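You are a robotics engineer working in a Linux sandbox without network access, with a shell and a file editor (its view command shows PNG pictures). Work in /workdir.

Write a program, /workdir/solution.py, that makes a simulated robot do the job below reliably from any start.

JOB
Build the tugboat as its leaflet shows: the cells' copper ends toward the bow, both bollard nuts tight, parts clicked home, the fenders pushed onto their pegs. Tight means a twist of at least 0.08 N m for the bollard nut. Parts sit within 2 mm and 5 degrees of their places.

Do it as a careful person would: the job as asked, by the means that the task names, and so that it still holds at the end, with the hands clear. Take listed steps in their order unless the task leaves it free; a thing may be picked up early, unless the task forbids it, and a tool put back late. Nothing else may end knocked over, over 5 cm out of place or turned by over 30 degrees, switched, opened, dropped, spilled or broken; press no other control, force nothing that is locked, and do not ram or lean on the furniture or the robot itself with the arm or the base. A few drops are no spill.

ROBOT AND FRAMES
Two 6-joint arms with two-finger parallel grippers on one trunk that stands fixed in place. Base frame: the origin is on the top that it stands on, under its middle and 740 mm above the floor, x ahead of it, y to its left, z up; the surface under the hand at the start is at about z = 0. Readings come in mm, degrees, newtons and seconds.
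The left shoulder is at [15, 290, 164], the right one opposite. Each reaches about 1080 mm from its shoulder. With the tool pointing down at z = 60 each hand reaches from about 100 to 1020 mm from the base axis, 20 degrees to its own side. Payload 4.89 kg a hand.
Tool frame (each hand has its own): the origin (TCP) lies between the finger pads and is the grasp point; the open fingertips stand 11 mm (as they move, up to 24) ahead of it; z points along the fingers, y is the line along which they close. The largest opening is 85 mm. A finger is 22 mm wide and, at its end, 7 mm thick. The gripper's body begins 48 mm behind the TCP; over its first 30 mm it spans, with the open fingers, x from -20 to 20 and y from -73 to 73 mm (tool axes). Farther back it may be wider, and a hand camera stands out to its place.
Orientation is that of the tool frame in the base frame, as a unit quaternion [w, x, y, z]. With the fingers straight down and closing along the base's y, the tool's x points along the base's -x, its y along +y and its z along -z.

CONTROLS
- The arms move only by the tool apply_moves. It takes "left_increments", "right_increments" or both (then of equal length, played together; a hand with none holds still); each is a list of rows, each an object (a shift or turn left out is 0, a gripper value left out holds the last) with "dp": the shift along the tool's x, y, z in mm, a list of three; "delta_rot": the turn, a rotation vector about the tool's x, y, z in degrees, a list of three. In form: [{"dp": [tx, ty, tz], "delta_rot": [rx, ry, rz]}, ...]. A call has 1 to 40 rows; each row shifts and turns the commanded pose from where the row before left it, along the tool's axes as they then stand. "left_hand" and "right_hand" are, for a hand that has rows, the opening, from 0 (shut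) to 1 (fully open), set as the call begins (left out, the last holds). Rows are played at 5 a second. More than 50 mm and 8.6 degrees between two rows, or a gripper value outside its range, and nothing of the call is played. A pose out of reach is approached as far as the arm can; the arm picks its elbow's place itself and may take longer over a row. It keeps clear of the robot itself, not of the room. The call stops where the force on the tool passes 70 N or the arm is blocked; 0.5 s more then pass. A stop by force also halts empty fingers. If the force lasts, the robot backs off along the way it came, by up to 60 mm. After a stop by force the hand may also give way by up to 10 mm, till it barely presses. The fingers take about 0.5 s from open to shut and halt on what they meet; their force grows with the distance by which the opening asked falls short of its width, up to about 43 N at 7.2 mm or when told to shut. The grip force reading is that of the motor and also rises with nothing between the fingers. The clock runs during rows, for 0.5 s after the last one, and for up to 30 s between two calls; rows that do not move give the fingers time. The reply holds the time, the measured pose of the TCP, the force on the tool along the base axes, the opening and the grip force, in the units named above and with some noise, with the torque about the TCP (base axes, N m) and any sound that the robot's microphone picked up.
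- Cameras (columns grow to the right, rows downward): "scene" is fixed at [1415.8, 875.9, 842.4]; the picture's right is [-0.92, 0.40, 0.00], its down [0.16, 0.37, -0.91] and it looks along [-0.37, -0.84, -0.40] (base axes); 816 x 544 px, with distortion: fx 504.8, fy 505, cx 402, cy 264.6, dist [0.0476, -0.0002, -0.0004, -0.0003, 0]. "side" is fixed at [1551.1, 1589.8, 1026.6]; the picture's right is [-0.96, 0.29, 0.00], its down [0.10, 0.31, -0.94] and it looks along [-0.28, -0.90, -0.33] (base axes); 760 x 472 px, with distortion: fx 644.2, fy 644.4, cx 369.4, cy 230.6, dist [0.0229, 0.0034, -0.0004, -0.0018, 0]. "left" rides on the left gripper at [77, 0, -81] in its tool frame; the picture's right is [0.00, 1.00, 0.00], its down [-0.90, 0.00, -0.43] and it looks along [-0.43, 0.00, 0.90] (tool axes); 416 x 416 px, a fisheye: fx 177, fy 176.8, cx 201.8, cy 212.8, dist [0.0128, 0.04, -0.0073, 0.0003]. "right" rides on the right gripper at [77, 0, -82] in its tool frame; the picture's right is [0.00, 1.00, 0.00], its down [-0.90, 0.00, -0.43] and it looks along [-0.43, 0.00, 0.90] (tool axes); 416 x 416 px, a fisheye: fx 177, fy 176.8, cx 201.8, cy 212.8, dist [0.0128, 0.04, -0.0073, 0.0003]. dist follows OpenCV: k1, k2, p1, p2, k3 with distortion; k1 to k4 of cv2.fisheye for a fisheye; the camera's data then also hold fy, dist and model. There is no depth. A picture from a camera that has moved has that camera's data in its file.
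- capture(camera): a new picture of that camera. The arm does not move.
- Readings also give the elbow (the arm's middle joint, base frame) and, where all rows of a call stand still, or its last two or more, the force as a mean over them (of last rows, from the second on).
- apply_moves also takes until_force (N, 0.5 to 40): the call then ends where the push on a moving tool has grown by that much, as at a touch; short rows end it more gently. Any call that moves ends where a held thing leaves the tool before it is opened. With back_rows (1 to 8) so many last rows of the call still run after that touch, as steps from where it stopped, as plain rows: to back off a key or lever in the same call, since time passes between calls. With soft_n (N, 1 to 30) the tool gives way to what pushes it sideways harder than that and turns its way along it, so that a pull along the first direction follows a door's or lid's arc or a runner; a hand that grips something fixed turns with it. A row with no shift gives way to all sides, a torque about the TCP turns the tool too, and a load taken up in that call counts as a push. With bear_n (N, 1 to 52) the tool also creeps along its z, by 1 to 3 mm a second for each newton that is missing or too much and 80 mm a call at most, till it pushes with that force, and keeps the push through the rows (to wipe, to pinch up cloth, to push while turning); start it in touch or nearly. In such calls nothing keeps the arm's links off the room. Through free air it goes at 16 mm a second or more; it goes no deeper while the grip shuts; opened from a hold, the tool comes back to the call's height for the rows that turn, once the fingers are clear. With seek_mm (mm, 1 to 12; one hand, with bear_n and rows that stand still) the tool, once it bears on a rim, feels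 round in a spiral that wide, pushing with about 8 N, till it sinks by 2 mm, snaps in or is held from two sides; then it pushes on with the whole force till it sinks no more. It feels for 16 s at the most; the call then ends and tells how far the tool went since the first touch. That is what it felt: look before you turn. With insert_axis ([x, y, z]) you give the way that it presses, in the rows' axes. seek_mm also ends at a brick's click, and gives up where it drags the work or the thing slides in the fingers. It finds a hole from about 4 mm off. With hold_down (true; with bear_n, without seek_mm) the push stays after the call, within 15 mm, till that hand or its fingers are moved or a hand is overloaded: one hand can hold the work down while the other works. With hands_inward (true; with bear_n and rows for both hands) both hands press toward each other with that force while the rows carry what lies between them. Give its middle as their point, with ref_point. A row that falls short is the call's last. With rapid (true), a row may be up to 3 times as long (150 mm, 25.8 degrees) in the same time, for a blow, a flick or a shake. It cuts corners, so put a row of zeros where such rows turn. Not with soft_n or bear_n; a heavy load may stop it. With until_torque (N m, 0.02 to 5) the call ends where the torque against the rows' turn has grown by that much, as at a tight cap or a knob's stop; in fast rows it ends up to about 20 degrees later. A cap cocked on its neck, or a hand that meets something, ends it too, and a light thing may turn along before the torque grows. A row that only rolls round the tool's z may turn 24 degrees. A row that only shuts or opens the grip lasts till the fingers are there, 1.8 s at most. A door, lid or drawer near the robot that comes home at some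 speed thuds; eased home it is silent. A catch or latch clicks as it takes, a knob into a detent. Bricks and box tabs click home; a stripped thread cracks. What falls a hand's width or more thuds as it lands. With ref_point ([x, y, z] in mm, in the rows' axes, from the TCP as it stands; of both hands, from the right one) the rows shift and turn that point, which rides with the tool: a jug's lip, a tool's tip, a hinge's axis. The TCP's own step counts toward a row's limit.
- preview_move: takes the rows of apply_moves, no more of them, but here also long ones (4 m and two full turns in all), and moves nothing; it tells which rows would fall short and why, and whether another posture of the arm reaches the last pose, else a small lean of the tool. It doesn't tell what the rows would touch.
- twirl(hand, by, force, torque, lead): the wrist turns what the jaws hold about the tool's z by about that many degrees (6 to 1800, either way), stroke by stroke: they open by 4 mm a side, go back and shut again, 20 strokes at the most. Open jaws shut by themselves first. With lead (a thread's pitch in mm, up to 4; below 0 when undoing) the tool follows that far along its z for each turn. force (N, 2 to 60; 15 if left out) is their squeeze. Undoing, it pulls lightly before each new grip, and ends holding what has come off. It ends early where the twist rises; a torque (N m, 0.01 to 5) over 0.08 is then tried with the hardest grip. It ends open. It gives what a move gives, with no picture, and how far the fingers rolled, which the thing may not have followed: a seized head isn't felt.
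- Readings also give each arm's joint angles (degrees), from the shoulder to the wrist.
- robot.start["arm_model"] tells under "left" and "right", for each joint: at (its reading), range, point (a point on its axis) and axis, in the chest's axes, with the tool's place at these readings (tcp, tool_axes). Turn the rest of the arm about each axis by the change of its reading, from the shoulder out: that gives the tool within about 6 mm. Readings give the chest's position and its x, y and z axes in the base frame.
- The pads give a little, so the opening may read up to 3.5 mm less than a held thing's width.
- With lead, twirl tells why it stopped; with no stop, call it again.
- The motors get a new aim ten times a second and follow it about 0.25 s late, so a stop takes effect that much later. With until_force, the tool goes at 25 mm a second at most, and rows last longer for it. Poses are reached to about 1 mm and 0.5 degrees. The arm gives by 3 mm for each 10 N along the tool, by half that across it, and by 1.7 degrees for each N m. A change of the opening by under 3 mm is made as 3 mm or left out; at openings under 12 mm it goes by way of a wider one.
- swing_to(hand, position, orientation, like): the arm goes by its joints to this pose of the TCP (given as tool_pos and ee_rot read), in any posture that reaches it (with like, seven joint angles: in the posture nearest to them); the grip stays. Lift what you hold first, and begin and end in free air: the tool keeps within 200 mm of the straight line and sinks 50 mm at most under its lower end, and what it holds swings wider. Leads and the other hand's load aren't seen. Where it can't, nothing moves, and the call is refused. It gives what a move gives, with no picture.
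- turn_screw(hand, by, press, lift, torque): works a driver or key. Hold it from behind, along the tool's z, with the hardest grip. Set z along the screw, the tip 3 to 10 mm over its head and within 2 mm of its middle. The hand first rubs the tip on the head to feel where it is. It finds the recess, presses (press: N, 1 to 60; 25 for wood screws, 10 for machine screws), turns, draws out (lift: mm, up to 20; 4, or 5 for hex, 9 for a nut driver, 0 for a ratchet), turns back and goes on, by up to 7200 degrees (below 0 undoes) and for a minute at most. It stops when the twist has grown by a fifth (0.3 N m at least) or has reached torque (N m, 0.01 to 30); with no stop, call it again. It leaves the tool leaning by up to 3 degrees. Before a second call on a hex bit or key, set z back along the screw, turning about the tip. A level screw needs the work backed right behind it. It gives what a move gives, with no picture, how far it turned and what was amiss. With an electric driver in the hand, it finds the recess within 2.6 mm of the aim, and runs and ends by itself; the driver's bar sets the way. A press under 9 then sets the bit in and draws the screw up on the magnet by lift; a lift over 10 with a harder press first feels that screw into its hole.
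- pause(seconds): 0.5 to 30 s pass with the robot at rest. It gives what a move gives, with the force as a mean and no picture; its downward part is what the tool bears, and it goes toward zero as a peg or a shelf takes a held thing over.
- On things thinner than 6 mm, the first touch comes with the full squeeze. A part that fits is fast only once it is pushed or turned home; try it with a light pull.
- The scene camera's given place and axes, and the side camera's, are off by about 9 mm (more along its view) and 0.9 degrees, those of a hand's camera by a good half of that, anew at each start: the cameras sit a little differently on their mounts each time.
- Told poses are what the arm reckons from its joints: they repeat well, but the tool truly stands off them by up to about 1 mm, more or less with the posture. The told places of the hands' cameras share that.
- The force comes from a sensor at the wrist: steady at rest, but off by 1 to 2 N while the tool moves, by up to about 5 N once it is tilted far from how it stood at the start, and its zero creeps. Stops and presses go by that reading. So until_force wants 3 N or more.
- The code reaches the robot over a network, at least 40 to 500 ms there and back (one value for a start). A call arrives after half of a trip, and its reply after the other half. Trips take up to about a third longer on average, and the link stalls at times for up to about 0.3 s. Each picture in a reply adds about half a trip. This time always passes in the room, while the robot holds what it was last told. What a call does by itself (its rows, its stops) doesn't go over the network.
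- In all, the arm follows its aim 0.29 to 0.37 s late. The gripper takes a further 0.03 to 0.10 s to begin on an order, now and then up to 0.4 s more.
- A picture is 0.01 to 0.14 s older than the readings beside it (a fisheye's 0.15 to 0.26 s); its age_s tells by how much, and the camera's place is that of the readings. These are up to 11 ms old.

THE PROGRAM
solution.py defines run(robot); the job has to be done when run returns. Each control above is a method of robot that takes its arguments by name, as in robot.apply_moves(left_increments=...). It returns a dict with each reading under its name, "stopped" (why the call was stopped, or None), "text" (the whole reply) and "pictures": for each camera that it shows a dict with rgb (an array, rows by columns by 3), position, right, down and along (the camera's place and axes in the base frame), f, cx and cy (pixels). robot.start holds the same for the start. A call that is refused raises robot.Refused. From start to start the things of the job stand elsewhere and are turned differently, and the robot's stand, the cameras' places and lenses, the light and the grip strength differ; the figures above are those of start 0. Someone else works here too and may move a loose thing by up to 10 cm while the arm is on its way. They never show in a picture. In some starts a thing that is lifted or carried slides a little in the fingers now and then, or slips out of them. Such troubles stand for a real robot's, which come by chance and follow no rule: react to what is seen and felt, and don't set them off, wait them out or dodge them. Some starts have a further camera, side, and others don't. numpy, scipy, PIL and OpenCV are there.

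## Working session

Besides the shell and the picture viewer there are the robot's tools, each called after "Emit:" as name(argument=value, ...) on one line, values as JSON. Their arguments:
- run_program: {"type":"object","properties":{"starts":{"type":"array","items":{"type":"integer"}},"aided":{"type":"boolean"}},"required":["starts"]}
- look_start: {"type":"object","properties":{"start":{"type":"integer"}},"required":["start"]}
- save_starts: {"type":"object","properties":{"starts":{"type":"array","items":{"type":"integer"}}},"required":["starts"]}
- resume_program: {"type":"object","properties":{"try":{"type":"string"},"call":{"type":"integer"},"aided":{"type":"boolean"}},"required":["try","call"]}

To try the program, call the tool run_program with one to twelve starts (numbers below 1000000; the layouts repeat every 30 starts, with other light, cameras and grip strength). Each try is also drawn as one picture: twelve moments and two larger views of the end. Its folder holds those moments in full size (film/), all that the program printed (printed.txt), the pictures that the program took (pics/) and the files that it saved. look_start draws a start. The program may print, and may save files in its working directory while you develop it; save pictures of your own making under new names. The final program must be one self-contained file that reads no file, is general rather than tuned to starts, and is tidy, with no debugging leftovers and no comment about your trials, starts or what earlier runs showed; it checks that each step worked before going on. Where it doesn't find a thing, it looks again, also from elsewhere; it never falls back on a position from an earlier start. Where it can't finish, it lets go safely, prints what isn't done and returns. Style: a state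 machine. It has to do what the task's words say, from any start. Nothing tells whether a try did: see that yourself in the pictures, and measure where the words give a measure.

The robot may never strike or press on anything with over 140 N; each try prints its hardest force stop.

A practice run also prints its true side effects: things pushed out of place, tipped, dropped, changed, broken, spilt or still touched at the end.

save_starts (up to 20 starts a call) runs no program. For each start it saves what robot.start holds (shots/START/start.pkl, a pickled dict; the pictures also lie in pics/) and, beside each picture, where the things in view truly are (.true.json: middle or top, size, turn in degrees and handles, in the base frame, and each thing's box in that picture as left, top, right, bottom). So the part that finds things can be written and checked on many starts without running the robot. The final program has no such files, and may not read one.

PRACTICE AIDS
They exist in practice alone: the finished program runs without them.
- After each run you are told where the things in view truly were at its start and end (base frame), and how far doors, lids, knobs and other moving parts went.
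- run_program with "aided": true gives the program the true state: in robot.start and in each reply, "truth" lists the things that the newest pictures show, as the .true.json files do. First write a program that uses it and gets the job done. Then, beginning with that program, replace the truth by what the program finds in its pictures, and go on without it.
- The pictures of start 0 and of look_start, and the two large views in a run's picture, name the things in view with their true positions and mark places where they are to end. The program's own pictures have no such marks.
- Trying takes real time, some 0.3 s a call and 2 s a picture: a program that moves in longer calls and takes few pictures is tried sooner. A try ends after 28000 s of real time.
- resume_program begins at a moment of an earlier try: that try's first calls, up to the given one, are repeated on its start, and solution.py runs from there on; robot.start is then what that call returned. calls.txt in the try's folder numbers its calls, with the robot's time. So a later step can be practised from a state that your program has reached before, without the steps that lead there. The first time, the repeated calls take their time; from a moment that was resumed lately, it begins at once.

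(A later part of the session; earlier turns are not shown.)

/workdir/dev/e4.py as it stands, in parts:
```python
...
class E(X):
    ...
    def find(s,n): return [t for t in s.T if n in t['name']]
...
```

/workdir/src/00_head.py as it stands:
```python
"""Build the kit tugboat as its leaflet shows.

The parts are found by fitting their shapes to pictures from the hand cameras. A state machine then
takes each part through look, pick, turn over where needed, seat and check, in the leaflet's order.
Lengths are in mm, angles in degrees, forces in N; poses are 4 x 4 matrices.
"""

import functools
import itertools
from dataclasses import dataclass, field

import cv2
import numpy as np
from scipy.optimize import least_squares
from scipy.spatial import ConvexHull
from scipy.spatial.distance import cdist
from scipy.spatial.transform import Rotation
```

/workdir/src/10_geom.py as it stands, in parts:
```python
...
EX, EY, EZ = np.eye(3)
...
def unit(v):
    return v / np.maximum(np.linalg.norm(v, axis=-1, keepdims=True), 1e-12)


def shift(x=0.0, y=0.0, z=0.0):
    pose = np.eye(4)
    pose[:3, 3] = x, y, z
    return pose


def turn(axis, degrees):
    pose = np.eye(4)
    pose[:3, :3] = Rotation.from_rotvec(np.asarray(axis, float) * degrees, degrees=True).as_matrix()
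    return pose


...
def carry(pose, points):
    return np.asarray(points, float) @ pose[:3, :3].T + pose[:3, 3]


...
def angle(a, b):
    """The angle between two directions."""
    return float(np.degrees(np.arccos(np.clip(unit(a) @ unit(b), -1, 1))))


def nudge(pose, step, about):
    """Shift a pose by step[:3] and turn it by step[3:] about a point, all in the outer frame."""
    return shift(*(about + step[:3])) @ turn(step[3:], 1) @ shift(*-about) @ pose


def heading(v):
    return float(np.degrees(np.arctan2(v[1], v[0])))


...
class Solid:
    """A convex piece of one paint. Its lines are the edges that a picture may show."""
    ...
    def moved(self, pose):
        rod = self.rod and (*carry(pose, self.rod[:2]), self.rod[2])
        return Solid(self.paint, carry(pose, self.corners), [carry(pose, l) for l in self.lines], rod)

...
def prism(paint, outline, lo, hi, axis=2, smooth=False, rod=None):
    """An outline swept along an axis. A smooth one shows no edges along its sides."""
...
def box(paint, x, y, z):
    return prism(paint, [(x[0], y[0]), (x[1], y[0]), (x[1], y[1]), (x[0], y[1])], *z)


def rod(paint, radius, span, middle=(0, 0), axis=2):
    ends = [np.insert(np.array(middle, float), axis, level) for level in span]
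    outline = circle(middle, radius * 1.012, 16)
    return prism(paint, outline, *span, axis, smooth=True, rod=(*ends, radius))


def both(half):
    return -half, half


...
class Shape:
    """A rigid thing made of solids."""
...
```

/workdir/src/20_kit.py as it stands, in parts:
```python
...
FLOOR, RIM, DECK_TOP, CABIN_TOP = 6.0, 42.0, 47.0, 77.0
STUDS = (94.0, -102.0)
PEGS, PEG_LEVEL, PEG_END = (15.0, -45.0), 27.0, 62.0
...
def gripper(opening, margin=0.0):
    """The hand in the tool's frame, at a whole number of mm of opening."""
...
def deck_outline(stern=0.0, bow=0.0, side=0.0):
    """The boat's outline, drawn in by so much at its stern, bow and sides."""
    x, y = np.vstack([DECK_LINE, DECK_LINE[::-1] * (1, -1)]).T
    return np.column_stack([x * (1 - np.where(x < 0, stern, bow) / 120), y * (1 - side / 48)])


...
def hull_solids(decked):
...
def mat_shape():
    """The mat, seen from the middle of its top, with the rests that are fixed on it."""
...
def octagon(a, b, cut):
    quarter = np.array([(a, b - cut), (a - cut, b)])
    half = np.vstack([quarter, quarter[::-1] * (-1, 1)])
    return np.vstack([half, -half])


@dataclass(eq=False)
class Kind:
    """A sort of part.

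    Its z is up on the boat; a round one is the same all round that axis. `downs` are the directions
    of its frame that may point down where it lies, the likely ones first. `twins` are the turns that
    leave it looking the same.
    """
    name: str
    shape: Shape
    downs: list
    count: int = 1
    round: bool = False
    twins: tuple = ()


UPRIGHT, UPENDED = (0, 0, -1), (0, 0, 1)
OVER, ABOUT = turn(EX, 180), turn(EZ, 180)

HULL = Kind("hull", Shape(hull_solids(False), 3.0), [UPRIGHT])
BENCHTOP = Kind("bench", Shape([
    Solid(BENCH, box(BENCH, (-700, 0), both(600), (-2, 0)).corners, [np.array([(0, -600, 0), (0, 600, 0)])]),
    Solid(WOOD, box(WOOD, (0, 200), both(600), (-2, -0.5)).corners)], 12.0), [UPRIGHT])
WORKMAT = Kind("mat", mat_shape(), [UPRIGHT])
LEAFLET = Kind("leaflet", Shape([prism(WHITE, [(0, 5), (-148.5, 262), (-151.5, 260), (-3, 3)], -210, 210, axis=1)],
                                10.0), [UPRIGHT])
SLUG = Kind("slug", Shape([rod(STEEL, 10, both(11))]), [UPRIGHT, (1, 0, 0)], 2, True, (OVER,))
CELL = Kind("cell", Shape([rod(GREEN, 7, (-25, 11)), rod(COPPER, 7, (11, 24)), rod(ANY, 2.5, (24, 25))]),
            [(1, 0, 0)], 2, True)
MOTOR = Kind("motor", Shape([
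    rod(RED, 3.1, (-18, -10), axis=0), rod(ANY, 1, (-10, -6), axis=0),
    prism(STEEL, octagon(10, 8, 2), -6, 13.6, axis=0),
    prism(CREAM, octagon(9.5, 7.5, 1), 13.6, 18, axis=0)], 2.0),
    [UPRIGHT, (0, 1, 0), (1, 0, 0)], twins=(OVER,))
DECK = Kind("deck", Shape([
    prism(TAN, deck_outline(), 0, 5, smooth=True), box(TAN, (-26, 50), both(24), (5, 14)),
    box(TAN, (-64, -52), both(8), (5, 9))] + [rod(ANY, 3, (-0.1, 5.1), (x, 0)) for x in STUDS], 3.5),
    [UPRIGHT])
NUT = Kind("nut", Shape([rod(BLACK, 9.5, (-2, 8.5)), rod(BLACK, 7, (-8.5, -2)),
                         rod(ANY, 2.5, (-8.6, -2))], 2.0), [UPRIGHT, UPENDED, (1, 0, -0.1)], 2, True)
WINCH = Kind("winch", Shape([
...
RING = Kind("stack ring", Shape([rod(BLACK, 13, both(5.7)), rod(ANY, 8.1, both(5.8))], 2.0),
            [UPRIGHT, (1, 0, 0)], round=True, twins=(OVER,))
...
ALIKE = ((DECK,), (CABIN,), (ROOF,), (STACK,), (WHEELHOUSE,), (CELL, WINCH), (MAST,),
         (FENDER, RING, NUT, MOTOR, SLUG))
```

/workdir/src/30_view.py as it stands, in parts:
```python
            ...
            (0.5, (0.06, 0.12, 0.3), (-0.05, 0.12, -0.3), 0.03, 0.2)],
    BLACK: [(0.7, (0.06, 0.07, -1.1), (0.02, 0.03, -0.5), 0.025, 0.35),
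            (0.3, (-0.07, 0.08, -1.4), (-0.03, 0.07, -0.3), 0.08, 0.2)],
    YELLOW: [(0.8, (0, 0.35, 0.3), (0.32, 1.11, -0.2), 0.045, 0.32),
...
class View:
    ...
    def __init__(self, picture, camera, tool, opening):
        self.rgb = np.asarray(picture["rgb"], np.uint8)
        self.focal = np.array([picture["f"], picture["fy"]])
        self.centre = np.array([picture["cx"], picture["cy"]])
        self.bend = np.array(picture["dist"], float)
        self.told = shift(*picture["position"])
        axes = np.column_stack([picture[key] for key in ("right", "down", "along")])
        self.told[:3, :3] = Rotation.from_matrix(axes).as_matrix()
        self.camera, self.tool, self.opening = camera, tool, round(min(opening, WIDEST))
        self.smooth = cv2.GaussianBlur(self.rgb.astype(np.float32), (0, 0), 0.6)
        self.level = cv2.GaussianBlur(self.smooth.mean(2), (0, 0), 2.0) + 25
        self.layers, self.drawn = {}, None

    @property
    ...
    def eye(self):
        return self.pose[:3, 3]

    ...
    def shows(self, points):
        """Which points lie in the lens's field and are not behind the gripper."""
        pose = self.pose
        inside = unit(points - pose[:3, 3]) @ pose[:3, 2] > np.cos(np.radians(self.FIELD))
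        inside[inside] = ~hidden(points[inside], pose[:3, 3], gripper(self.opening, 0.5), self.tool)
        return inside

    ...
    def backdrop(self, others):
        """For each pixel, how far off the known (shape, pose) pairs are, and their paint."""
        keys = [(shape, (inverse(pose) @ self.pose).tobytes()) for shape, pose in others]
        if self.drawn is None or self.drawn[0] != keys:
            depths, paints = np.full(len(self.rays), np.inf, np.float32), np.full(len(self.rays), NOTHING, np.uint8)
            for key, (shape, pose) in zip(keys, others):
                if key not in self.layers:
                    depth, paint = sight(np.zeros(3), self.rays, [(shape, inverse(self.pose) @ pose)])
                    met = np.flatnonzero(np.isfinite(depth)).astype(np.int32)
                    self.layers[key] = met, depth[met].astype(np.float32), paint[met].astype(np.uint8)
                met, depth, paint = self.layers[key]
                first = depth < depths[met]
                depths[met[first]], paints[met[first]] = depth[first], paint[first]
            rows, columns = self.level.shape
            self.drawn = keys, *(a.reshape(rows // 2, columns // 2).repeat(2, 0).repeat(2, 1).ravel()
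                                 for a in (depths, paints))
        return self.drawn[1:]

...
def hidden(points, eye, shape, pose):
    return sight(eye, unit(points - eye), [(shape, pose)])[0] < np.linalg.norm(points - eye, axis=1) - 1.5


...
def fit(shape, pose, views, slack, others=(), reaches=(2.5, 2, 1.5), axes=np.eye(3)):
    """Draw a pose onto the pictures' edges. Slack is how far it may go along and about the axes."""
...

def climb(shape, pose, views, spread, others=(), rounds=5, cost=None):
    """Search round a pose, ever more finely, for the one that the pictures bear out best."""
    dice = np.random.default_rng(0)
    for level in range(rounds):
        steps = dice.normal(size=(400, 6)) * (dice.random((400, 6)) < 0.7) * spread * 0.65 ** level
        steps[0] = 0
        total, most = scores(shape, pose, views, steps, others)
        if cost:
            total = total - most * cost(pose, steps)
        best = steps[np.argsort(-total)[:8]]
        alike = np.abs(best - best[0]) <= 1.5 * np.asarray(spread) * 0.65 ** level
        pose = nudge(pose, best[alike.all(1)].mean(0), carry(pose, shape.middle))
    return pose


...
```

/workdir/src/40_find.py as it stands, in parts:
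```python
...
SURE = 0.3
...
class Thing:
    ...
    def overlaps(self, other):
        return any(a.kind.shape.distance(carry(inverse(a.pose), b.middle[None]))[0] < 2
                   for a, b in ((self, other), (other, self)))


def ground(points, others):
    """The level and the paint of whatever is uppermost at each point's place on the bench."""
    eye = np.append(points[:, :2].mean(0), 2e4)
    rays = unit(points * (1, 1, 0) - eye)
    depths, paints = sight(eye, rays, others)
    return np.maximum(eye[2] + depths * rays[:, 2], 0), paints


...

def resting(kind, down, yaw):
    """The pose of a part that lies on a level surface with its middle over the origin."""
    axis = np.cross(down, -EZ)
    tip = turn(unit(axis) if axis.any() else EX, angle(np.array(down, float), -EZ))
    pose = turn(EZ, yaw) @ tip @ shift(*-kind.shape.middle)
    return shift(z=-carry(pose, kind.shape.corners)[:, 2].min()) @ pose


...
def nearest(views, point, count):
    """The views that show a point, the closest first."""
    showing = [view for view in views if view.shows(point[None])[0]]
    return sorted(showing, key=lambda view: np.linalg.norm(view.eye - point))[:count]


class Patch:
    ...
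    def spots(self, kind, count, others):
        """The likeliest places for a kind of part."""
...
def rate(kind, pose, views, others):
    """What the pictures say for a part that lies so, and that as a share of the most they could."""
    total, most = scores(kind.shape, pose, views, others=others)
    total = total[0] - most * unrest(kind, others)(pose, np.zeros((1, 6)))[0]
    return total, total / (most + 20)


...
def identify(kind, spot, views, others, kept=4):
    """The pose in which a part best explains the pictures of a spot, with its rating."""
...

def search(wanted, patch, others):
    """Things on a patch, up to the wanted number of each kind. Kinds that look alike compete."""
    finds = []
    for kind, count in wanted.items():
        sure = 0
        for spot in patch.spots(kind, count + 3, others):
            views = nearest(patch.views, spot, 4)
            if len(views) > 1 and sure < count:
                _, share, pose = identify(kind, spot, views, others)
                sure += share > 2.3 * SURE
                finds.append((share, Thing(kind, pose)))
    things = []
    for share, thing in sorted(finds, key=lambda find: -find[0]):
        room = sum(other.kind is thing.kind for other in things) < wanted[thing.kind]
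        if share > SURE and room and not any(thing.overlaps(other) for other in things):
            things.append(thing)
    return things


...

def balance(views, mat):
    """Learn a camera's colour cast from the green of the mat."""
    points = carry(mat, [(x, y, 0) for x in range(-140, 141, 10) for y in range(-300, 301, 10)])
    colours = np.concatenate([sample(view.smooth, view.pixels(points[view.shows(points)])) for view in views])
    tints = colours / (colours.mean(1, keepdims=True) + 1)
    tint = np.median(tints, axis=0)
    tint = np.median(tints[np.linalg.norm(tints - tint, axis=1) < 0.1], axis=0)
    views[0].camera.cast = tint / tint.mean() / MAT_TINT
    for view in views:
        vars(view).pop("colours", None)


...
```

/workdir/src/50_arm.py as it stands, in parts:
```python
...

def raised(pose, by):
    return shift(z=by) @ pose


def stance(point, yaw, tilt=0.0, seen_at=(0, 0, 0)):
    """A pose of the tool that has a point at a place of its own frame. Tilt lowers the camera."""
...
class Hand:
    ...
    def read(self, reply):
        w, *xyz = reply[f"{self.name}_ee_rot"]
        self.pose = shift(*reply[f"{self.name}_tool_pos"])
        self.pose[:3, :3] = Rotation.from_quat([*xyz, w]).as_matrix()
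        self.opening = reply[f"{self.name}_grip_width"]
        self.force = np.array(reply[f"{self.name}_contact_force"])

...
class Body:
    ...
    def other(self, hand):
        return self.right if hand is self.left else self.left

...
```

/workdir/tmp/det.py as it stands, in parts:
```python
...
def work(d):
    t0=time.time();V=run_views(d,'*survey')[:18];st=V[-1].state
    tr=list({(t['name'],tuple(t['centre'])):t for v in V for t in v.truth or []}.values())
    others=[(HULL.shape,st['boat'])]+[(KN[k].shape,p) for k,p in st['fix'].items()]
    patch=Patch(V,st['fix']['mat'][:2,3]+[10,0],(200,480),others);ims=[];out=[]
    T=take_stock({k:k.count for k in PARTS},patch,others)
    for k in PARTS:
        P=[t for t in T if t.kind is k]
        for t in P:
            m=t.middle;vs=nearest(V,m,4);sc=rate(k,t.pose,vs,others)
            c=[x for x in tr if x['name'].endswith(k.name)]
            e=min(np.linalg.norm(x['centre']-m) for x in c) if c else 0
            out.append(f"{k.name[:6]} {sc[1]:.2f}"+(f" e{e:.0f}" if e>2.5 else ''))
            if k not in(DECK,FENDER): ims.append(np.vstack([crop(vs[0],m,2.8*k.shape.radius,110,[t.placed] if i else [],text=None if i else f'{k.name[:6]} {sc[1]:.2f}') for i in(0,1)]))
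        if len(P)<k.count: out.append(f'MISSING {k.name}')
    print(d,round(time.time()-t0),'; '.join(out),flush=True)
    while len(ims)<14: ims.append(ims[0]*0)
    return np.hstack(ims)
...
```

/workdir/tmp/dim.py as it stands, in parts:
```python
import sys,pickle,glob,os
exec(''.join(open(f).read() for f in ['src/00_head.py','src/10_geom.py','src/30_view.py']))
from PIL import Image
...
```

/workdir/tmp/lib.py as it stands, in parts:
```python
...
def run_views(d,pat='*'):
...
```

```bash
cd /workdir && python - <<'E'
import re
s=open('src/30_view.py').read()
s=s.replace("""    BLACK: [(0.7, (0.06, 0.07, -1.1), (0.02, 0.03, -0.5), 0.025, 0.35),
            (0.3, (-0.07, 0.08, -1.4), (-0.03, 0.07, -0.3), 0.08, 0.2)],""","""    BLACK: [(0.6, (0.06, 0.07, -1.1), (0.02, 0.03, -0.5), 0.025, 0.35),
            (0.3, (-0.07, 0.08, -1.4), (-0.03, 0.07, -0.3), 0.08, 0.2),
            (0.15, (0.03, 0.05, -0.4), (0, 0.02, 0.5), 0.025, 0.3)],""")
open('src/30_view.py','w').write(s)
E
cat > tmp/riv.py <<'E'
exec(open('tmp/lib.py').read())
PARTS=[k for g in ALIKE for k in g];KN={k.name:k for k in PARTS+[WORKMAT,BENCHTOP,LEAFLET]}
def work(d):
    t0=time.time();V=run_views(d,'*survey')[:18];st=V[-1].state
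    tr=list({t['name']+str(np.round(np.array(t['centre'])/15)):t for v in V for t in v.truth or []}.values())
    others=[(HULL.shape,st['boat'])]+[(KN[k].shape,p) for k,p in st['fix'].items()]
    out=[d]
    for t in tr:
        if not any(n in t['name'] for n in('slug','nut','motor')): continue
        c=np.array(t['centre'],float);vs=nearest(V,c,4);r=[]
        for k in (RING,NUT,MOTOR,SLUG):
            a,b,p=identify(k,c*(1,1,0),vs,others);r.append(f'{k.name[-5:]:5} {a:4.0f} {b:.2f}')
        out.append(f"{t['name'][-6:]:7}"+' | '.join(r))
    return '\n'.join(out)+f'\n{time.time()-t0:.0f}s'
from multiprocessing import Pool
cv2.setNumThreads(1)
with Pool(2) as p: print('\n'.join(p.map(work,sys.argv[1:],1)))
E
export OMP_NUM_THREADS=1 OPENBLAS_NUM_THREADS=1; python tmp/riv.py 010_start{1,6,15,27,11} 008_start0
```

```text
010_start1
t slug  ring  -26 -0.04 | nut     85 0.19 | motor  200 0.22 | slug   335 0.69
t slug  ring  -15 -0.03 | nut     35 0.09 | motor  140 0.18 | slug   273 0.62
 motor  ring  -15 -0.02 | nut     50 0.11 | motor  558 0.56 | slug   224 0.45
rd nut  ring   84 0.16 | nut    315 0.58 | motor  100 0.14 | slug   174 0.40
rd nut  ring  188 0.36 | nut    340 0.60 | motor    5 0.01 | slug   151 0.38
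11s
010_start6
t slug  ring    5 0.01 | nut    105 0.25 | motor  127 0.16 | slug   253 0.58
t slug  ring   -8 -0.01 | nut     93 0.21 | motor  115 0.14 | slug   257 0.56
 motor  ring    7 0.02 | nut     25 0.07 | motor  195 0.29 | slug    77 0.19
rd nut  ring   57 0.11 | nut    311 0.63 | motor -122 -0.17 | slug   -58 -0.13
rd nut  ring  186 0.31 | nut    387 0.67 | motor   85 0.14 | slug   193 0.52
10s
010_start15
t slug  ring  -27 -0.06 | nut     21 0.06 | motor  135 0.20 | slug   202 0.54
t slug  ring  -22 -0.05 | nut     39 0.09 | motor   63 0.08 | slug   195 0.47
 motor  ring  -39 -0.10 | nut     39 0.09 | motor  364 0.40 | slug   152 0.32
rd nut  ring  135 0.21 | nut    347 0.56 | motor  131 0.14 | slug   214 0.56
rd nut  ring   57 0.11 | nut    277 0.53 | motor   52 0.07 | slug   127 0.28
10s
010_start27
t slug  ring  -19 -0.04 | nut     15 0.04 | motor   36 0.05 | slug   154 0.38
t slug  ring   42 0.08 | nut    111 0.22 | motor   40 0.04 | slug   204 0.44
 motor  ring  -11 -0.02 | nut     31 0.06 | motor  571 0.59 | slug   198 0.43
rd nut  ring   99 0.19 | nut    343 0.66 | motor   93 0.12 | slug   177 0.39
rd nut  ring  137 0.25 | nut    353 0.65 | motor   59 0.10 | slug   176 0.50
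10s
010_start11
t slug  ring  -11 -0.02 | nut     62 0.16 | motor  102 0.14 | slug   209 0.51
t slug  ring   28 0.05 | nut    124 0.30 | motor  123 0.16 | slug   280 0.62
 motor  ring  -46 -0.08 | nut    -25 -0.05 | motor  444 0.46 | slug   153 0.33
rd nut  ring   78 0.16 | nut    279 0.69 | motor   96 0.13 | slug   177 0.42
rd nut  ring  127 0.26 | nut    312 0.63 | motor  -17 -0.02 | slug    59 0.14
10s
008_start0
t slug  ring   -4 -0.01 | nut     34 0.10 | motor   89 0.15 | slug   179 0.54
t slug  ring  -23 -0.06 | nut     10 0.03 | motor   95 0.16 | slug   221 0.63
 motor  ring  -25 -0.08 | nut    -37 -0.15 | motor  144 0.31 | slug    29 0.11
rd nut  ring   97 0.18 | nut    340 0.77 | motor  101 0.12 | slug   191 0.41
rd nut  ring   93 0.18 | nut    321 0.76 | motor  101 0.13 | slug   169 0.54
10s
```

```bash
cd /workdir && sed -n 1,200p dev/t1.py | cut -c1-220 | head -90; grep -i -E "nut|twirl" runs/006_start18/printed.txt | cut -c1-330 | head -20; head -5 runs/010_start1/calls.txt; tail -3 runs/010_start1/calls.txt
```

```text
def run(robot):
    import os
    b = Builder(robot); n = int(''.join(c for c in os.getcwd().split('start')[-1] if c.isdigit()) or 0) // 30
    print(os.getcwd(), n)
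    _note = b.note
    def note(r):
        x = [k + ' ' + str(v) for k, v in r.items() if 'leant' in k or 'touch' in k]
        if x or r['stopped']: print(x, r['stopped'], r['right_tool_pos'])
        b.last = r
        return _note(r)
    b.note = note
    if n == 0: return
    def go(h, T, step=40): return b.play(h, h.line(h.pose, T, step) + [T])
    R, L = b.right, b.left
    go(L, stance((480, 400, 330), 0))
    if n == 1: go(R, stance((480, -520, 250), 0))
    if n == 2: go(R, stance((600, -322, 250), 0)); go(R, stance((600, -322, 60), 0), 15)
    if n == 3:
        for T in (stance((350, -480, 330), 0), stance((200, -620, 250), -90, 0) @ turn(EY, 0), stance((330, -560, 120), 90, 25), stance((380, -500, 200), 130, 25)):
            go(R, T); b.snap(R)
        go(R, stance((380, -400, 330), 0))
    print(b.last['right_joint angles'])
gripped nut0 | t 182.5 p [675.8, 52.0, 39.6] F [0.0, -0.3, 0.1] T [0.03, 0.03, 0.01] w 18.9 g 51.6 stop None {}
twirl | t 257.7 p [456.0, -15.5, 87.1] F [-0.3, -0.3, -0.1] T [0.04, -0.04, 0.0] w 28.0 g 0.1 stop None {'fingers rolled': 1080.0, 'strokes': 7}
   truth nut [([95.0, 1.0, 57.0], 111.0, 0), ([282.0, -227.0, 0.0], -147.0, 0)]
twirl | t 293.6 p [456.3, -15.9, 86.4] F [-0.5, 0.0, 0.3] T [0.0, -0.06, 0.01] w 28.5 g 0.0 stop the twist at the wrist rose to the torque asked for {'fingers rolled': 312.0, 'strokes': 4}
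   truth nut [([94.0, 1.0, 56.0], 116.0, 0), ([282.0, -227.0, 0.0], -147.0, 0)]
gripped nut1 | t 307.8 p [685.7, 171.7, 33.3] F [-2.8, -0.1, 11.5] T [0.06, 0.06, -0.01] w 18.4 g 52.2 stop None {}
twirl | t 342.4 p [459.6, -213.7, 97.5] F [-0.4, 0.0, 0.3] T [-0.01, -0.04, 0.01] w 0.0 g 41.8 stop the grip shut on nothing {'fingers rolled': 200.0, 'strokes': 2}
   truth nut [([94.0, 1.0, 56.0], 116.0, 0), ([-155.0, -1.0, 9.0], -21.0, 84)]
1 1.2 s apply_moves
2 2.7 s apply_moves
3 4.4 s apply_moves
4 6.3 s apply_moves
5 8.4 s apply_moves
91 153.6 s capture
92 155.6 s apply_moves
93 158.3 s apply_moves
```

```bash
cd /workdir && grep -l twirl dev/*.py; grep -n -B14 -A8 "twirl" dev/e3.py dev/e4.py dev/e5.py 2>/dev/null | cut -c1-200 | head -60; cut -c1-260 runs/006_start18/printed.txt | head -60
```

```text
dev/e4.py
dev/e4.py-43-    for k,t in enumerate(x.find('cell')):
dev/e4.py-44-        c=t['centre']; yaw=near(t['yaw'],180,45); dz=x.pick(h,c,yaw,14,c[2]-4,name=f'cell{k}')
dev/e4.py-45-        to=90 if abs(near(yaw-t['yaw'],360))<1 else -90
dev/e4.py-46-        x.put(h,x.hp(-18,(15,-15)[k],20),to,dz,14,f'cell{k}',openby=6); x.tell('cell')
dev/e4.py-47-    t=x.find('motor')[0]; c=t['centre']; yaw=near(t['yaw'],180,45); dz=x.pick(h,c,yaw,20,c[2]+1,name='motor')
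dev/e4.py-48-    to=90 if abs(near(yaw-t['yaw'],360))<1 else -90
dev/e4.py-49-    x.put(h,x.hp(-73.7,0,15),to,dz,20,'motor'); x.tell('motor')
dev/e4.py-50-    c=np.array(x.find('deck')[0]['centre'])+[0,5,0]; dz=x.pick(h,c,90,48,25.5,name='deck')
dev/e4.py-51-    x.put(h,x.hp(5,0,50),90,dz,48,'deck',above=24); x.tell('deck')
dev/e4.py-52-    x.move(h,x.H+[100,-400,250],down(0)); h='left'
dev/e4.py-53-    for k,t in enumerate(x.find('nut')):
dev/e4.py-54-        c=t['centre']; dz=x.pick(h,c,0,19,c[2]-3,name=f'nut{k}')
dev/e4.py-55-        x.put(h,x.hp((94,-102)[k],0,48+8.5),0,dz,19,f'nut{k}',force=5,above=20,release=False)
dev/e4.py-56-        for i in range(3):
dev/e4.py:57:            x.last=robot.twirl(hand=h,by=1080,force=15,torque=0.15,lead=1.5); x.say(h,'twirl'); x.tell('nut')
dev/e4.py-58-            if x.last['stopped']: break
dev/e4.py-59-        x.move(h,x.pose(h)[0]+[0,0,80],still=1); x.snap(h,f'nut{k}_done')
gripped slug0 | t 13.2 p [631.9, -407.6, 43.2] F [0.4, -0.2, 0.0] T [0.01, -0.05, 0.0] w 20.0 g 51.2 stop None {}
lifted | t 15.1 p [632.2, -408.9, 190.3] F [0.3, -0.3, -1.1] T [0.04, 0.03, -0.02] w 20.0 g 52.1 stop None {}
above; goal [458.3 -44.3  50.3] | t 22.0 p [457.2, -44.8, 64.2] F [0.4, -0.3, -0.5] T [0.04, 0.05, 0.0] w 19.5 g 52.2 stop None {}
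touch  err [0.2 0.3 9.7] 0.3 | t 23.9 p [458.5, -44.0, 56.0] F [0.0, -0.5, -0.7] T [0.06, 0.0, -0.01] w 19.5 g 51.8 stop stopped in row 5 (right hand): the force on the tool changed by as much as was asked; the commanded pose now lies on the row's line, as far
bear [ 0.7  0.6 -1.2] | t 26.2 p [459.0, -43.7, 49.1] F [-4.9, -1.3, 24.4] T [-0.04, 0.14, -0.02] w 19.5 g 52.7 stop None {}
still [ 0.9  0.6 -1.2] | t 27.5 p [459.2, -43.7, 49.1] F [-4.3, -1.3, 23.9] T [0.0, 0.11, -0.02] w 19.5 g 51.8 stop None {}
open [ 1.   0.6 -1.1] | t 30.0 p [459.3, -43.7, 49.2] F [0.1, -0.1, 0.4] T [0.02, 0.01, 0.0] w 28.5 g 0.1 stop None {}
   truth slug [([66.0, -1.0, 17.0], -75.0, 0), ([-199.0, -145.0, 11.0], 154.0, 0)]
gripped slug1 | t 42.0 p [602.7, -309.7, 43.5] F [-0.2, 0.2, 0.6] T [-0.02, -0.01, 0.0] w 20.0 g 52.1 stop None {}
lifted | t 43.9 p [603.0, -308.7, 189.9] F [0.1, 0.1, -0.6] T [-0.03, 0.01, -0.01] w 20.0 g 52.1 stop None {}
above; goal [458.3 -76.3  50.3] | t 50.1 p [458.8, -75.6, 64.3] F [-0.4, 0.3, -0.5] T [-0.06, -0.06, -0.01] w 20.0 g 52.2 stop None {}
touch  err [-0.2  0.3  3.3] 0.36 | t 52.1 p [458.1, -76.0, 49.6] F [0.2, -0.3, 0.7] T [-0.02, -0.04, 0.0] w 20.0 g 52.0 stop stopped in row 6 (right hand): the force on the tool changed by as much as was asked; the commanded pose now lies on the row's line, as
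bear [ 0.2  0.4 -0.9] | t 54.5 p [458.5, -75.9, 49.4] F [-5.4, -1.1, 25.1] T [0.0, 0.08, 0.01] w 20.0 g 51.8 stop None {}
still [ 0.6  0.5 -1.1] | t 55.8 p [458.9, -75.8, 49.2] F [-4.2, -1.1, 24.8] T [0.03, 0.16, 0.01] w 20.0 g 51.9 stop None {}
open [ 0.6  0.5 -1. ] | t 58.3 p [458.9, -75.8, 49.3] F [0.3, 0.0, 0.4] T [-0.01, 0.03, 0.0] w 28.5 g 0.1 stop None {}
   truth slug [([66.0, -2.0, 17.0], -75.0, 0), ([35.0, -1.0, 17.0], 154.0, 0)]
gripped cell0 | t 70.4 p [504.1, -380.5, 34.3] F [-0.4, 0.3, 7.2] T [0.0, -0.01, 0.0] w 13.6 g 51.8 stop None {}
lifted | t 72.3 p [503.7, -381.2, 189.0] F [-0.3, -0.4, -0.6] T [0.05, -0.05, -0.01] w 13.6 g 51.6 stop None {}
above; goal [ 443.3 -128.3   49.5] | t 78.5 p [443.5, -127.9, 63.9] F [0.2, -0.2, -0.2] T [0.02, 0.0, -0.01] w 13.6 g 51.4 stop None {}
touch  err [ 0.  -0.5 11.9] 0.11 | t 80.0 p [443.3, -128.8, 57.4] F [0.0, -0.1, 1.0] T [0.01, 0.0, 0.0] w 13.6 g 51.9 stop stopped in row 5 (right hand): the force on the tool changed by as much as was asked; the commanded pose now lies on the row's line, as f
bear [ 0.3  0.  -0.9] | t 82.3 p [443.6, -128.3, 48.6] F [-7.1, -4.0, 24.1] T [0.15, 0.09, 0.05] w 13.6 g 51.6 stop None {}
still [ 0.5  0.1 -1. ] | t 83.6 p [443.8, -128.2, 48.5] F [-6.5, -3.9, 23.9] T [0.22, 0.08, 0.05] w 13.6 g 51.6 stop None {}
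open [ 0.5  0.1 -0.9] | t 85.8 p [443.8, -128.2, 48.6] F [-0.6, -0.4, 0.3] T [0.04, -0.07, 0.01] w 20.3 g 0.1 stop None {}
   truth cell [([-20.0, 14.0, 23.0], 90.0, 15), ([-170.0, -185.0, 7.0], 88.0, 17)]
gripped cell1 | t 97.8 p [643.7, -279.7, 36.5] F [-0.1, -0.4, 0.4] T [0.03, -0.03, -0.02] w 14.1 g 51.4 stop None {}
lifted | t 99.8 p [643.4, -279.9, 190.4] F [-0.3, 0.4, -0.6] T [-0.07, -0.05, -0.03] w 14.1 g 52.1 stop None {}
above; goal [ 473.3 -128.3   49.5] | t 105.7 p [473.2, -128.0, 63.6] F [-0.2, -0.3, 0.2] T [0.03, -0.03, -0.01] w 14.1 g 52.2 stop None {}
touch  err [-0.3 -0.3  9.8] 0.32 | t 107.4 p [473.0, -128.6, 55.3] F [0.0, -0.5, 0.0] T [0.07, 0.0, -0.01] w 14.1 g 52.0 stop stopped in row 5 (right hand): the force on the tool changed by as much as was asked; the commanded pose now lies on the row's line, a
bear [ 0.3  0.2 -1.9] | t 109.7 p [473.6, -128.1, 47.6] F [-6.6, -3.2, 25.4] T [-0.02, 0.14, 0.0] w 14.1 g 51.4 stop None {'heard': 'snap'}
still [ 0.5  0.2 -2.1] | t 111.0 p [473.8, -128.1, 47.4] F [-5.9, -2.7, 24.3] T [-0.05, 0.07, 0.01] w 14.1 g 51.8 stop None {}
open [ 0.5  0.2 -2.1] | t 113.2 p [473.8, -128.1, 47.4] F [0.0, -0.4, 0.0] T [0.04, -0.01, -0.01] w 20.3 g 0.2 stop None {}
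   truth cell [([-18.0, 16.0, 23.0], 89.0, 16), ([-19.0, -14.0, 19.0], 89.0, 14)]
gripped motor | t 125.3 p [423.2, -432.5, 42.6] F [0.2, -0.1, 0.7] T [0.01, 0.01, -0.01] w 20.0 g 51.8 stop None {}
lifted | t 127.2 p [422.1, -433.3, 189.8] F [-0.2, -0.3, 0.0] T [0.04, -0.03, -0.03] w 20.0 g 51.9 stop None {}
above; goal [ 458.3 -184.    49.3] | t 133.3 p [458.0, -183.8, 62.9] F [-0.1, -0.1, -0.1] T [-0.01, -0.02, -0.01] w 20.0 g 52.3 stop None {}
touch  err [ 1.1  0.  14.5] 0.41 | t 134.7 p [459.4, -184.0, 59.8] F [-0.1, 0.0, 0.9] T [0.02, 0.01, -0.01] w 20.0 g 51.9 stop stopped in row 4 (right hand): the force on the tool changed by as much as was asked; the commanded pose now lies on the row's line, 
bear [ 0.9 -0.1  9.6] | t 137.0 p [459.2, -184.1, 58.9] F [-5.5, -2.4, 24.5] T [0.03, 0.08, 0.07] w 20.0 g 52.1 stop None {}
still [ 1.1 -0.1  9.6] | t 138.4 p [459.4, -184.1, 58.9] F [-2.9, 0.5, 23.5] T [-0.06, 0.0, -0.01] w 20.0 g 51.8 stop None {}
open [ 1.1 -0.1  9.7] | t 140.8 p [459.4, -184.1, 59.0] F [0.4, -0.3, 0.7] T [0.04, 0.07, -0.02] w 28.8 g 0.0 stop None {}
   truth motor [([-75.0, 0.0, 22.0], 90.0, 17)]
gripped deck | t 152.1 p [610.1, -105.2, 47.5] F [-0.4, -0.4, 2.7] T [0.02, 0.03, -0.04] w 48.0 g 51.7 stop None {}
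lifted | t 154.0 p [609.7, -104.0, 189.8] F [0.1, 0.3, -1.1] T [-0.04, 0.01, -0.02] w 48.0 g 52.3 stop None {}
above; goal [ 458.3 -105.3   80. ] | t 159.4 p [458.6, -105.0, 104.4] F [0.2, 0.1, -0.9] T [-0.02, 0.02, -0.03] w 48.0 g 51.9 stop None {}
touch  err [ 0.3  0.2 17.1] 0.4 | t 161.3 p [458.6, -105.1, 93.1] F [0.5, -0.2, 0.6] T [-0.08, 0.02, 0.0] w 48.0 g 51.9 stop stopped in row 6 (right hand): the force on the tool changed by as much as was asked; the commanded pose now lies on the row's line, as
bear [0.7 0.7 6.6] | t 163.6 p [459.0, -104.6, 86.6] F [-4.3, -1.9, 23.1] T [-0.37, 0.15, -0.02] w 48.0 g 51.8 stop None {}
still [0.9 0.8 6.6] | t 164.9 p [459.2, -104.5, 86.6] F [-3.7, -1.7, 22.9] T [-0.32, 0.11, -0.01] w 48.0 g 51.9 stop None {}
open [0.9 0.8 6.6] | t 167.4 p [459.2, -104.5, 86.6] F [0.0, -0.4, -0.1] T [0.06, -0.02, 0.0] w 56.0 g 0.1 stop None {}
   truth deck [([0.0, -1.0, 56.0], 90.0, 5)]
gripped nut0 | t 182.5 p [675.8, 52.0, 39.6] F [0.0, -0.3, 0.1] T [0.03, 0.03, 0.01] w 18.9 g 51.6 stop None {}
lifted | t 184.4 p [674.0, 52.4, 190.4] F [-0.1, -0.3, -0.7] T [0.04, -0.02, -0.01] w 18.9 g 51.3 stop None {}
above; goal [458.3 -16.3  86.9] | t 190.1 p [458.4, -16.2, 106.2] F [-0.3, -0.5, 0.5] T [0.08, -0.04, 0.01] w 18.9 g 51.3 stop None {}
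touch  err [-0.3 -0.5 12.4] 0.11 | t 192.0 p [458.0, -16.8, 95.3] F [0.6, -0.4, 0.3] T [0.05, -0.05, 0.01] w 18.9 g 52.1 stop stopped in row 6 (left hand): the force on the tool changed by as much as was asked; the commanded pose now lies on the row's line, as
bear [ 0.6 -0.7  7.3] | t 194.3 p [458.9, -17.0, 94.2] F [2.0, -0.5, 4.4] T [0.05, -0.12, 0.02] w 18.9 g 51.4 stop None {}
still [ 0.6 -0.7  7.1] | t 195.6 p [458.9, -17.0, 94.0] F [1.9, -0.6, 3.9] T [0.08, -0.08, 0.01] w 18.9 g 51.5 stop None {}
twirl | t 257.7 p [456.0, -15.5, 87.1] F [-0.3, -0.3, -0.1] T [0.04, -0.04, 0.0] w 28.0 g 0.1 stop None {'fingers rolled': 1080.0, 'strokes': 7}
   truth nut [([95.0, 1.0, 57.0], 111.0, 0), ([282.0, -227.0, 0.0], -147.0, 0)]
twirl | t 293.6 p [456.3, -15.9, 86.4] F [-0.5, 0.0, 0.3] T [0.0, -0.06, 0.01] w 28.5 g 0.0 stop the twist at the wrist rose to the torque asked for {'fingers rolled': 312.0, 'strokes': 4}
   truth nut [([94.0, 1.0, 56.0], 116.0, 0), ([282.0, -227.0, 0.0], -147.0, 0)]
gripped nut1 | t 307.8 p [685.7, 171.7, 33.3] F [-2.8, -0.1, 11.5] T [0.06, 0.06, -0.01] w 18.4 g 52.2 stop None {}
lifted | t 309.7 p [684.2, 171.9, 184.8] F [-0.8, -0.5, -0.5] T [0.07, -0.11, -0.01] w 18.4 g 52.3 stop None {}
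```

```bash
cd /workdir && python - <<'E'
def sub(f,a,b):
    s=open(f).read(); assert s.count(a)==1,(f,a,s.count(a)); open(f,'w').write(s.replace(a,b))
# ---- kit
s=open('src/20_kit.py').read()
i=s.index('@dataclass(eq=False)\nclass Kind'); 
s=s[:i]+'''@dataclass(eq=False)
class Kind:
    """A sort of part.

    Its z is up on the boat; a round one is the same all round that axis. `downs` are the directions
    of its frame that may point down where it lies. A grip is a point between the fingers, the axis
    along which they close and the width there. `twins` are the turns that leave it the same.
    """
    name: str
    shape: Shape
    downs: list
    grips: list = ()
    round: bool = False
    twins: tuple = ()


UPRIGHT, UPENDED = (0, 0, -1), (0, 0, 1)
OVER, ABOUT = turn(EX, 180), turn(EZ, 180)

HULL = Kind("hull", Shape(hull_solids(False), 3.0), [UPRIGHT])
BENCHTOP = Kind("bench", Shape([
    Solid(BENCH, box(BENCH, (-700, 0), both(600), (-2, 0)).corners, [np.array([(0, -600, 0), (0, 600, 0)])]),
    Solid(WOOD, box(WOOD, (0, 200), both(600), (-2, -0.5)).corners)], 12.0), [UPRIGHT])
WORKMAT = Kind("mat", mat_shape(), [UPRIGHT])
LEAFLET = Kind("leaflet", Shape([prism(WHITE, [(0, 5), (-148.5, 262), (-151.5, 260), (-3, 3)], -210, 210, axis=1)],
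                                10.0), [UPRIGHT])
SLUG = Kind("slug", Shape([rod(STEEL, 10, both(11))]), [UPRIGHT, (1, 0, 0)],
            [(0 * EZ, EY, 20), (6 * EZ, EY, 20)], True, (OVER,))
CELL = Kind("cell", Shape([rod(GREEN, 7, (-25, 11)), rod(COPPER, 7, (11, 24)), rod(ANY, 2.5, (24, 25))]),
            [(1, 0, 0)], [(0 * EZ, EY, 14)], True)
MOTOR = Kind("motor", Shape([
    rod(RED, 3.1, (-18, -10), axis=0), rod(ANY, 1, (-10, -6), axis=0),
    prism(STEEL, octagon(10, 8, 2), -6, 13.6, axis=0),
    prism(CREAM, octagon(9.5, 7.5, 1), 13.6, 18, axis=0)], 2.0),
    [UPRIGHT, (0, 1, 0), (1, 0, 0)],
    [((4, 0, 4.5), EY, 20), ((4, 0, 0), EY, 20), ((0, 0, 0), EX, 36), ((4, 0, 0), EZ, 16)], twins=(OVER,))
DECK = Kind("deck", Shape([
    prism(TAN, deck_outline(), 0, 5, smooth=True), box(TAN, (-26, 50), both(24), (5, 14)),
    box(TAN, (-64, -52), both(8), (5, 9))] + [rod(ANY, 3, (-0.1, 5.1), (x, 0)) for x in STUDS], 3.5),
    [UPRIGHT], [((-2, 0, 12), EY, 48)])
NUT = Kind("nut", Shape([rod(BLACK, 9.5, (-2, 8.5)), rod(BLACK, 7, (-8.5, -2)), rod(ANY, 2.5, (-8.6, -2))], 2.0),
           [UPRIGHT, UPENDED, (1, 0, -0.1)], [(3 * EZ, EY, 19)], True)
WINCH = Kind("winch", Shape([
    box(GREEN, both(10), both(15), (-12.5, -4)), rod(TAN, 6.4, both(12), (0, 4), axis=1),
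    box(GREEN, both(8.7), (12, 15), (-4, 12.5)), box(GREEN, both(8.7), (-15, -12), (-4, 12.5)),
    box(ANY, both(6.5), both(8.5), (-12.6, -12))], 2.0),
    [UPRIGHT, (1, 0, 0.07), UPENDED, (0, 1, 0)], [(0 * EZ, EY, 30), (-7 * EZ, EX, 20)], twins=(ABOUT,))
CABIN = Kind("cabin", Shape([
    box(WHITE, both(42), both(28), (-20, 10.3)), box(WHITE, (4, 34), both(17), (10.3, 15.5)),
    rod(WHITE, 7.5, (10.3, 19.5), (-25, 0))]
    + [rod(BLACK, 5, both(28.2), (x, -1.5), axis=1) for x in (-24, 0, 24)], 3.0),
    [UPRIGHT, (0, 1, 0), (0, -1, 0)], [(0 * EZ, EY, 56)])
STACK = Kind("smokestack", Shape([rod(YELLOW, 13, (-22, 16)), rod(YELLOW, 7.6, (16, 22)), rod(ANY, 8, (-22.1, -20))]),
             [UPRIGHT, (1, 0, 0)], [(0 * EZ, EY, 26), (8 * EZ, EY, 26)], True)
WHEELHOUSE = Kind("wheelhouse", Shape([
    box(WHITE, both(19), both(21), (-17, 12.5)), box(WHITE, both(10), both(10), (12.5, 17)),
    box(BLACK, (-4, 14), both(21.2), (-1.5, 10.5))]
    + [box(BLACK, (18, 19.2), (y - 4.8, y + 4.8), (-1.5, 10.5)) for y in (-12, 0, 12)]),
    [UPRIGHT, (0, 1, 0), (0, -1, 0), (1, 0, 0), (-1, 0, 0)], [(2 * EZ, EY, 42), (2 * EZ, EX, 38)])
RING = Kind("stack ring", Shape([rod(BLACK, 13, both(5.7)), rod(ANY, 8.1, both(5.8))], 2.0),
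            [UPRIGHT, (1, 0, 0)], [(2 * EZ, EY, 26)], True, (OVER,))
ROOF = Kind("roof", Shape([box(RED, both(23), both(23), (0, 9.3)), rod(RED, 6.5, (9.3, 17.5)),
                           rod(ANY, 3.3, (9.3, 17.6))]),
            [UPRIGHT, (0.45, 0, 1)], [(7 * EZ, EY, 46)], twins=tuple(turn(EZ, 90 * k) for k in (1, 2, 3)))
MAST = Kind("mast", Shape([rod(WHITE, 3, (-33, -7)), rod(YELLOW, 7, both(7)), rod(WHITE, 2, (7, 22))], 2.0),
            [(1, 0, -0.15), (1, 0, 0)], [(0 * EZ, EY, 14)], True)
FENDER = Kind("fender", Shape([rod(BLACK, 14, both(3.5)), rod(BLACK, 12, both(5.5)), rod(ANY, 5.5, both(5.6))], 2.0),
              [(1, 0, 0), UPRIGHT], [(0 * EZ, EY, 28)], True, (OVER,))
ALIKE = ((DECK,), (CABIN,), (ROOF,), (STACK,), (WHEELHOUSE,), (CELL, WINCH), (MAST,),
         (FENDER, RING, NUT, MOTOR, SLUG))
RACK = [shift(x, y, 18) @ turn(EY, 90) for x in (-109, -61) for y in (-256, -196)]


@dataclass(eq=False)
class Seat:
    """A place on the boat: how deep the part goes in, how far the tool may lean, which way it goes."""
    name: str
    kind: Kind
    pose: np.ndarray
    entry: float
    lean: float = 10.0
    way: np.ndarray = field(default_factory=lambda: -EZ)


SEATS = [
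    Seat("forward slug", SLUG, shift(66, 0, 17), 7),
    Seat("aft slug", SLUG, shift(34, 0, 17), 7),
    Seat("port cell", CELL, shift(-18.5, 15, 19) @ turn(EY, 90), 11),
    Seat("starboard cell", CELL, shift(-18.5, -15, 19) @ turn(EY, 90), 11),
    Seat("motor", MOTOR, shift(-74, 0, 14), 10),
    Seat("deck", DECK, shift(0, 0, RIM), 16),
    *(Seat(f"{end} nut", NUT, shift(x, 0, 55.5), 11, 3) for end, x in zip(("bow", "stern"), STUDS)),
    Seat("winch", WINCH, shift(-58, 0, 59.5), 4),
    Seat("cabin", CABIN, shift(12, 0, 67), 9),
    Seat("smokestack", STACK, shift(-13, 0, 99), 9),
    Seat("wheelhouse", WHEELHOUSE, shift(31, 0, 94), 5),
    Seat("stack ring", RING, shift(-13, 0, 120.7), 6),
    Seat("roof", ROOF, shift(31, 0, 106.5), 5),
    Seat("mast", MAST, shift(31, 0, 149), 8, 55),
    *(Seat(f"{end} {side} fender", FENDER, shift(x, sign * 53.5, PEG_LEVEL) @ turn(EX, 90), 14, 30, -sign * EY)
      for side, sign in (("starboard", -1), ("port", 1)) for end, x in zip(("forward", "aft"), PEGS))]


def boat_with(seats):
    """The boat with these seats filled."""
    decked = any(seat.kind is DECK for seat in seats)
    shown = [seat for seat in seats if not (decked and seat.kind in (SLUG, CELL, MOTOR))]
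    parts = [solid.moved(seat.pose) for seat in shown for solid in seat.kind.shape.solids]
    return Kind("boat", Shape(hull_solids(decked) + parts, 3.0), [UPRIGHT])
'''
open('src/20_kit.py','w').write(s)
# ---- view
sub('src/30_view.py',"        self.layers, self.drawn = {}, None\n","        self.carried = [(gripper(self.opening, 0.5), tool)]\n        self.layers, self.drawn = {}, None\n")
sub('src/30_view.py','''        """For each pixel, how far off the known (shape, pose) pairs are, and their paint."""
''','''        """For each pixel, how far off the known (shape, pose) pairs are, and their paint."""
        others = [*others, *self.carried]
''')
sub('src/30_view.py',"inside[inside] = ~hidden(points[inside], pose[:3, 3], gripper(self.opening, 0.5), self.tool)","inside[inside] = ~hidden(points[inside], pose[:3, 3], *self.carried[0])")
sub('src/30_view.py','''def climb(shape, pose, views, spread, others=(), rounds=5, cost=None):''','''def climb(shape, pose, views, spread, others=(), rounds=5, cost=None, axes=np.eye(3)):''')
sub('src/30_view.py','''    dice = np.random.default_rng(0)
    for level in range(rounds):
        steps = dice.normal(size=(400, 6)) * (dice.random((400, 6)) < 0.7) * spread * 0.65 ** level
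        steps[0] = 0
''','''    dice = np.random.default_rng(0)
    for level in range(rounds):
        throws = dice.normal(size=(400, 6)) * (dice.random((400, 6)) < 0.7) * np.sign(spread)
        throws[0] = 0
        steps = (throws * spread * 0.65 ** level) @ np.kron(np.eye(2), axes.T)
''')
sub('src/30_view.py','''        best = steps[np.argsort(-total)[:8]]
        alike = np.abs(best - best[0]) <= 1.5 * np.asarray(spread) * 0.65 ** level
        pose = nudge(pose, best[alike.all(1)].mean(0), carry(pose, shape.middle))
''','''        best = np.argsort(-total)[:8]
        alike = best[(np.abs(throws[best] - throws[best[0]]) <= 1.5).all(1)]
        pose = nudge(pose, steps[alike].mean(0), carry(pose, shape.middle))
''')
# ---- find
s=open('src/40_find.py').read()
a=s.index('def search('); b=s.index('def balance(')
s=s[:a]+'''def recognise(kinds, spot, views, others, kept=4):
    """Which of some kinds best explains the pictures of a spot: its share, and the thing."""
    finds = [(identify(kind, spot, views, others, kept), kind) for kind in kinds]
    (_, share, pose), kind = max(finds, key=lambda find: find[0][0])
    return share, Thing(kind, pose)


def search(wanted, patch, others):
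    """The likeliest things on a patch, up to the wanted number of each kind."""
    finds, tried = [], []

    def best(least):
        things = []
        for share, thing in sorted(finds, key=lambda find: -find[0]):
            room = sum(other.kind is thing.kind for other in things) < wanted[thing.kind]
            if share > least and room and not any(thing.overlaps(other) for other in things):
                things.append(thing)
        return things

    total = sum(wanted.values())
    ranked = itertools.zip_longest(*(patch.spots(kind, total + 4, others) for kind in wanted))
    for spot in (spot for rank in ranked for spot in rank if spot is not None):
        views = nearest(patch.views, spot, 4)
        if len(best(1.8 * SURE)) < total and len(views) > 1 and all(np.linalg.norm(spot - s) > 12 for s in tried):
            tried.append(spot)
            finds.append(recognise(wanted, spot, views, others))
    return best(0.6 * SURE)


def take_stock(wanted, patch, mat, others):
    """Search the rack, then group by group, so that each find explains its part of the pictures."""
    racked = []
    for slot in RACK:
        views = nearest(patch.views, (mat @ slot)[:3, 3], 4)
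        pose = climb(FENDER.shape, mat @ slot, views, (1, 1, 1, 3, 3, 3), others)
        racked.append((rate(FENDER, pose, views, others)[1], pose))
    racked = sorted(racked, key=lambda find: -find[0])[:wanted[FENDER]]
    things = [Thing(FENDER, pose) for share, pose in racked if share > SURE]
    wanted = wanted - Counter({FENDER: len(things)})
    for group in ALIKE:
        known = others + [thing.placed for thing in things]
        things += search({kind: wanted[kind] for kind in group if wanted[kind]}, patch, known)
    return things


def level_out(thing, views, others):
    """The exact pose of a thing. One that lies nearly flat on level ground lies quite flat."""
    kind, pose = thing.kind, fit(thing.kind.shape, thing.pose, views, (1, 1, 1, 3, 3, 3), others)
    points = carry(pose, kind.shape.corners)
    levels, _ = ground(points, others)
    for guise, down in itertools.product(guises(kind, pose), unit(np.array(kind.downs, float))):
        below = guise[:3, :3] @ down
        if angle(below, -EZ) < 4.5 and np.ptp(levels) < 1 and abs(points[:, 2].min() - levels[0]) < 2.5:
            pose = nudge(guise, np.r_[0, 0, 0, np.degrees(np.cross(below, -EZ))], thing.middle)
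            pose = raised(pose, levels[0] - carry(pose, kind.shape.corners)[:, 2].min())
            return fit(kind.shape, pose, views, (1, 1, 0.1, 0.1, 0.1, 3), others)
    return pose


'''+s[b:]
s=s.replace('''def resting(kind, down, yaw):''','''def guises(kind, pose):
    """All the poses that are the same to a part. Those of a round one begin with its y level."""
    twins = [pose] + [pose @ twin for twin in kind.twins]
    if not kind.round:
        return twins
    return [twin @ turn(EZ, heading(-twin[2, :2]) + roll) for twin in twins for roll in range(0, 360, 15)]


def resting(kind, down, yaw):''')
open('src/40_find.py','w').write(s)
sub('src/00_head.py','import itertools\n','import itertools\nfrom collections import Counter\n')
sub('src/50_arm.py','''def raised(pose, by):
    return shift(z=by) @ pose


''','')
sub('src/10_geom.py','''def turn(axis, degrees):''','''def raised(pose, by):
    return shift(z=by) @ pose


def turn(axis, degrees):''')
sub('tmp/det.py',"T=take_stock({k:k.count for k in PARTS},patch,others)","W=Counter(s.kind for s in SEATS);T=take_stock(W,patch,st['fix']['mat'],others)")
sub('tmp/det.py',"if len(P)<k.count","if len(P)<W[k]")
E
export OMP_NUM_THREADS=1 OPENBLAS_NUM_THREADS=1; python tmp/det.py 010_start{1,6,15,27,11} 008_start0
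```

```text
010_start1 20 deck 0.90; cabin 0.66; roof 0.87; smokes 0.88; wheelh 0.78; cell 0.80; cell 0.78; winch 0.59; mast 0.72; fender 0.89; fender 0.88; fender 0.83; fender 0.81; stack  0.67; nut 0.59; nut 0.59; motor 0.56; slug 0.70; slug 0.62
010_start6 40 deck 0.60; cabin 0.64; roof 0.65; smokes 0.78; wheelh 0.71; cell 0.76; cell 0.71; winch 0.72; mast 0.64; fender 0.86; fender 0.84; fender 0.77; fender 0.74 e3; stack  0.79; nut 0.67; nut 0.63; motor 0.29; slug 0.61; slug 0.56
010_start15 33 deck 0.80; cabin 0.77; roof 0.93; smokes 0.88; wheelh 0.74; cell 0.77; cell 0.74; winch 0.58; mast 0.77; fender 0.78 e3; fender 0.77 e3; fender 0.68 e3; fender 0.67; stack  0.72; nut 0.56; nut 0.53; motor 0.40; slug 0.45; slug 0.48
010_start27 36 deck 0.87; cabin 0.80; roof 0.73; smokes 0.93; wheelh 0.71; cell 0.81; cell 0.78; winch 0.72; mast 0.69; fender 0.84; fender 0.83; fender 0.72; fender 0.70; stack  0.76; nut 0.66; nut 0.65; motor 0.58; slug 0.43; slug 0.41
010_start11 44 deck 0.65; cabin 0.69; roof 0.92; smokes 0.87; wheelh 0.77; cell 0.83; cell 0.73; winch 0.69; mast 0.70; fender 0.86; fender 0.86; fender 0.80; fender 0.79; stack  0.66; nut 0.70; nut 0.63; motor 0.47; slug 0.62; slug 0.51
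008_start0 36 deck 0.94 e3; cabin 0.85; roof 0.93; smokes 0.88; wheelh 0.83; cell 0.73; cell 0.72; winch 0.70; mast 0.70; fender 0.82; fender 0.79; fender 0.75; fender 0.74; stack  0.75; nut 0.77; nut 0.76; motor 0.31; slug 0.63; slug 0.55
```

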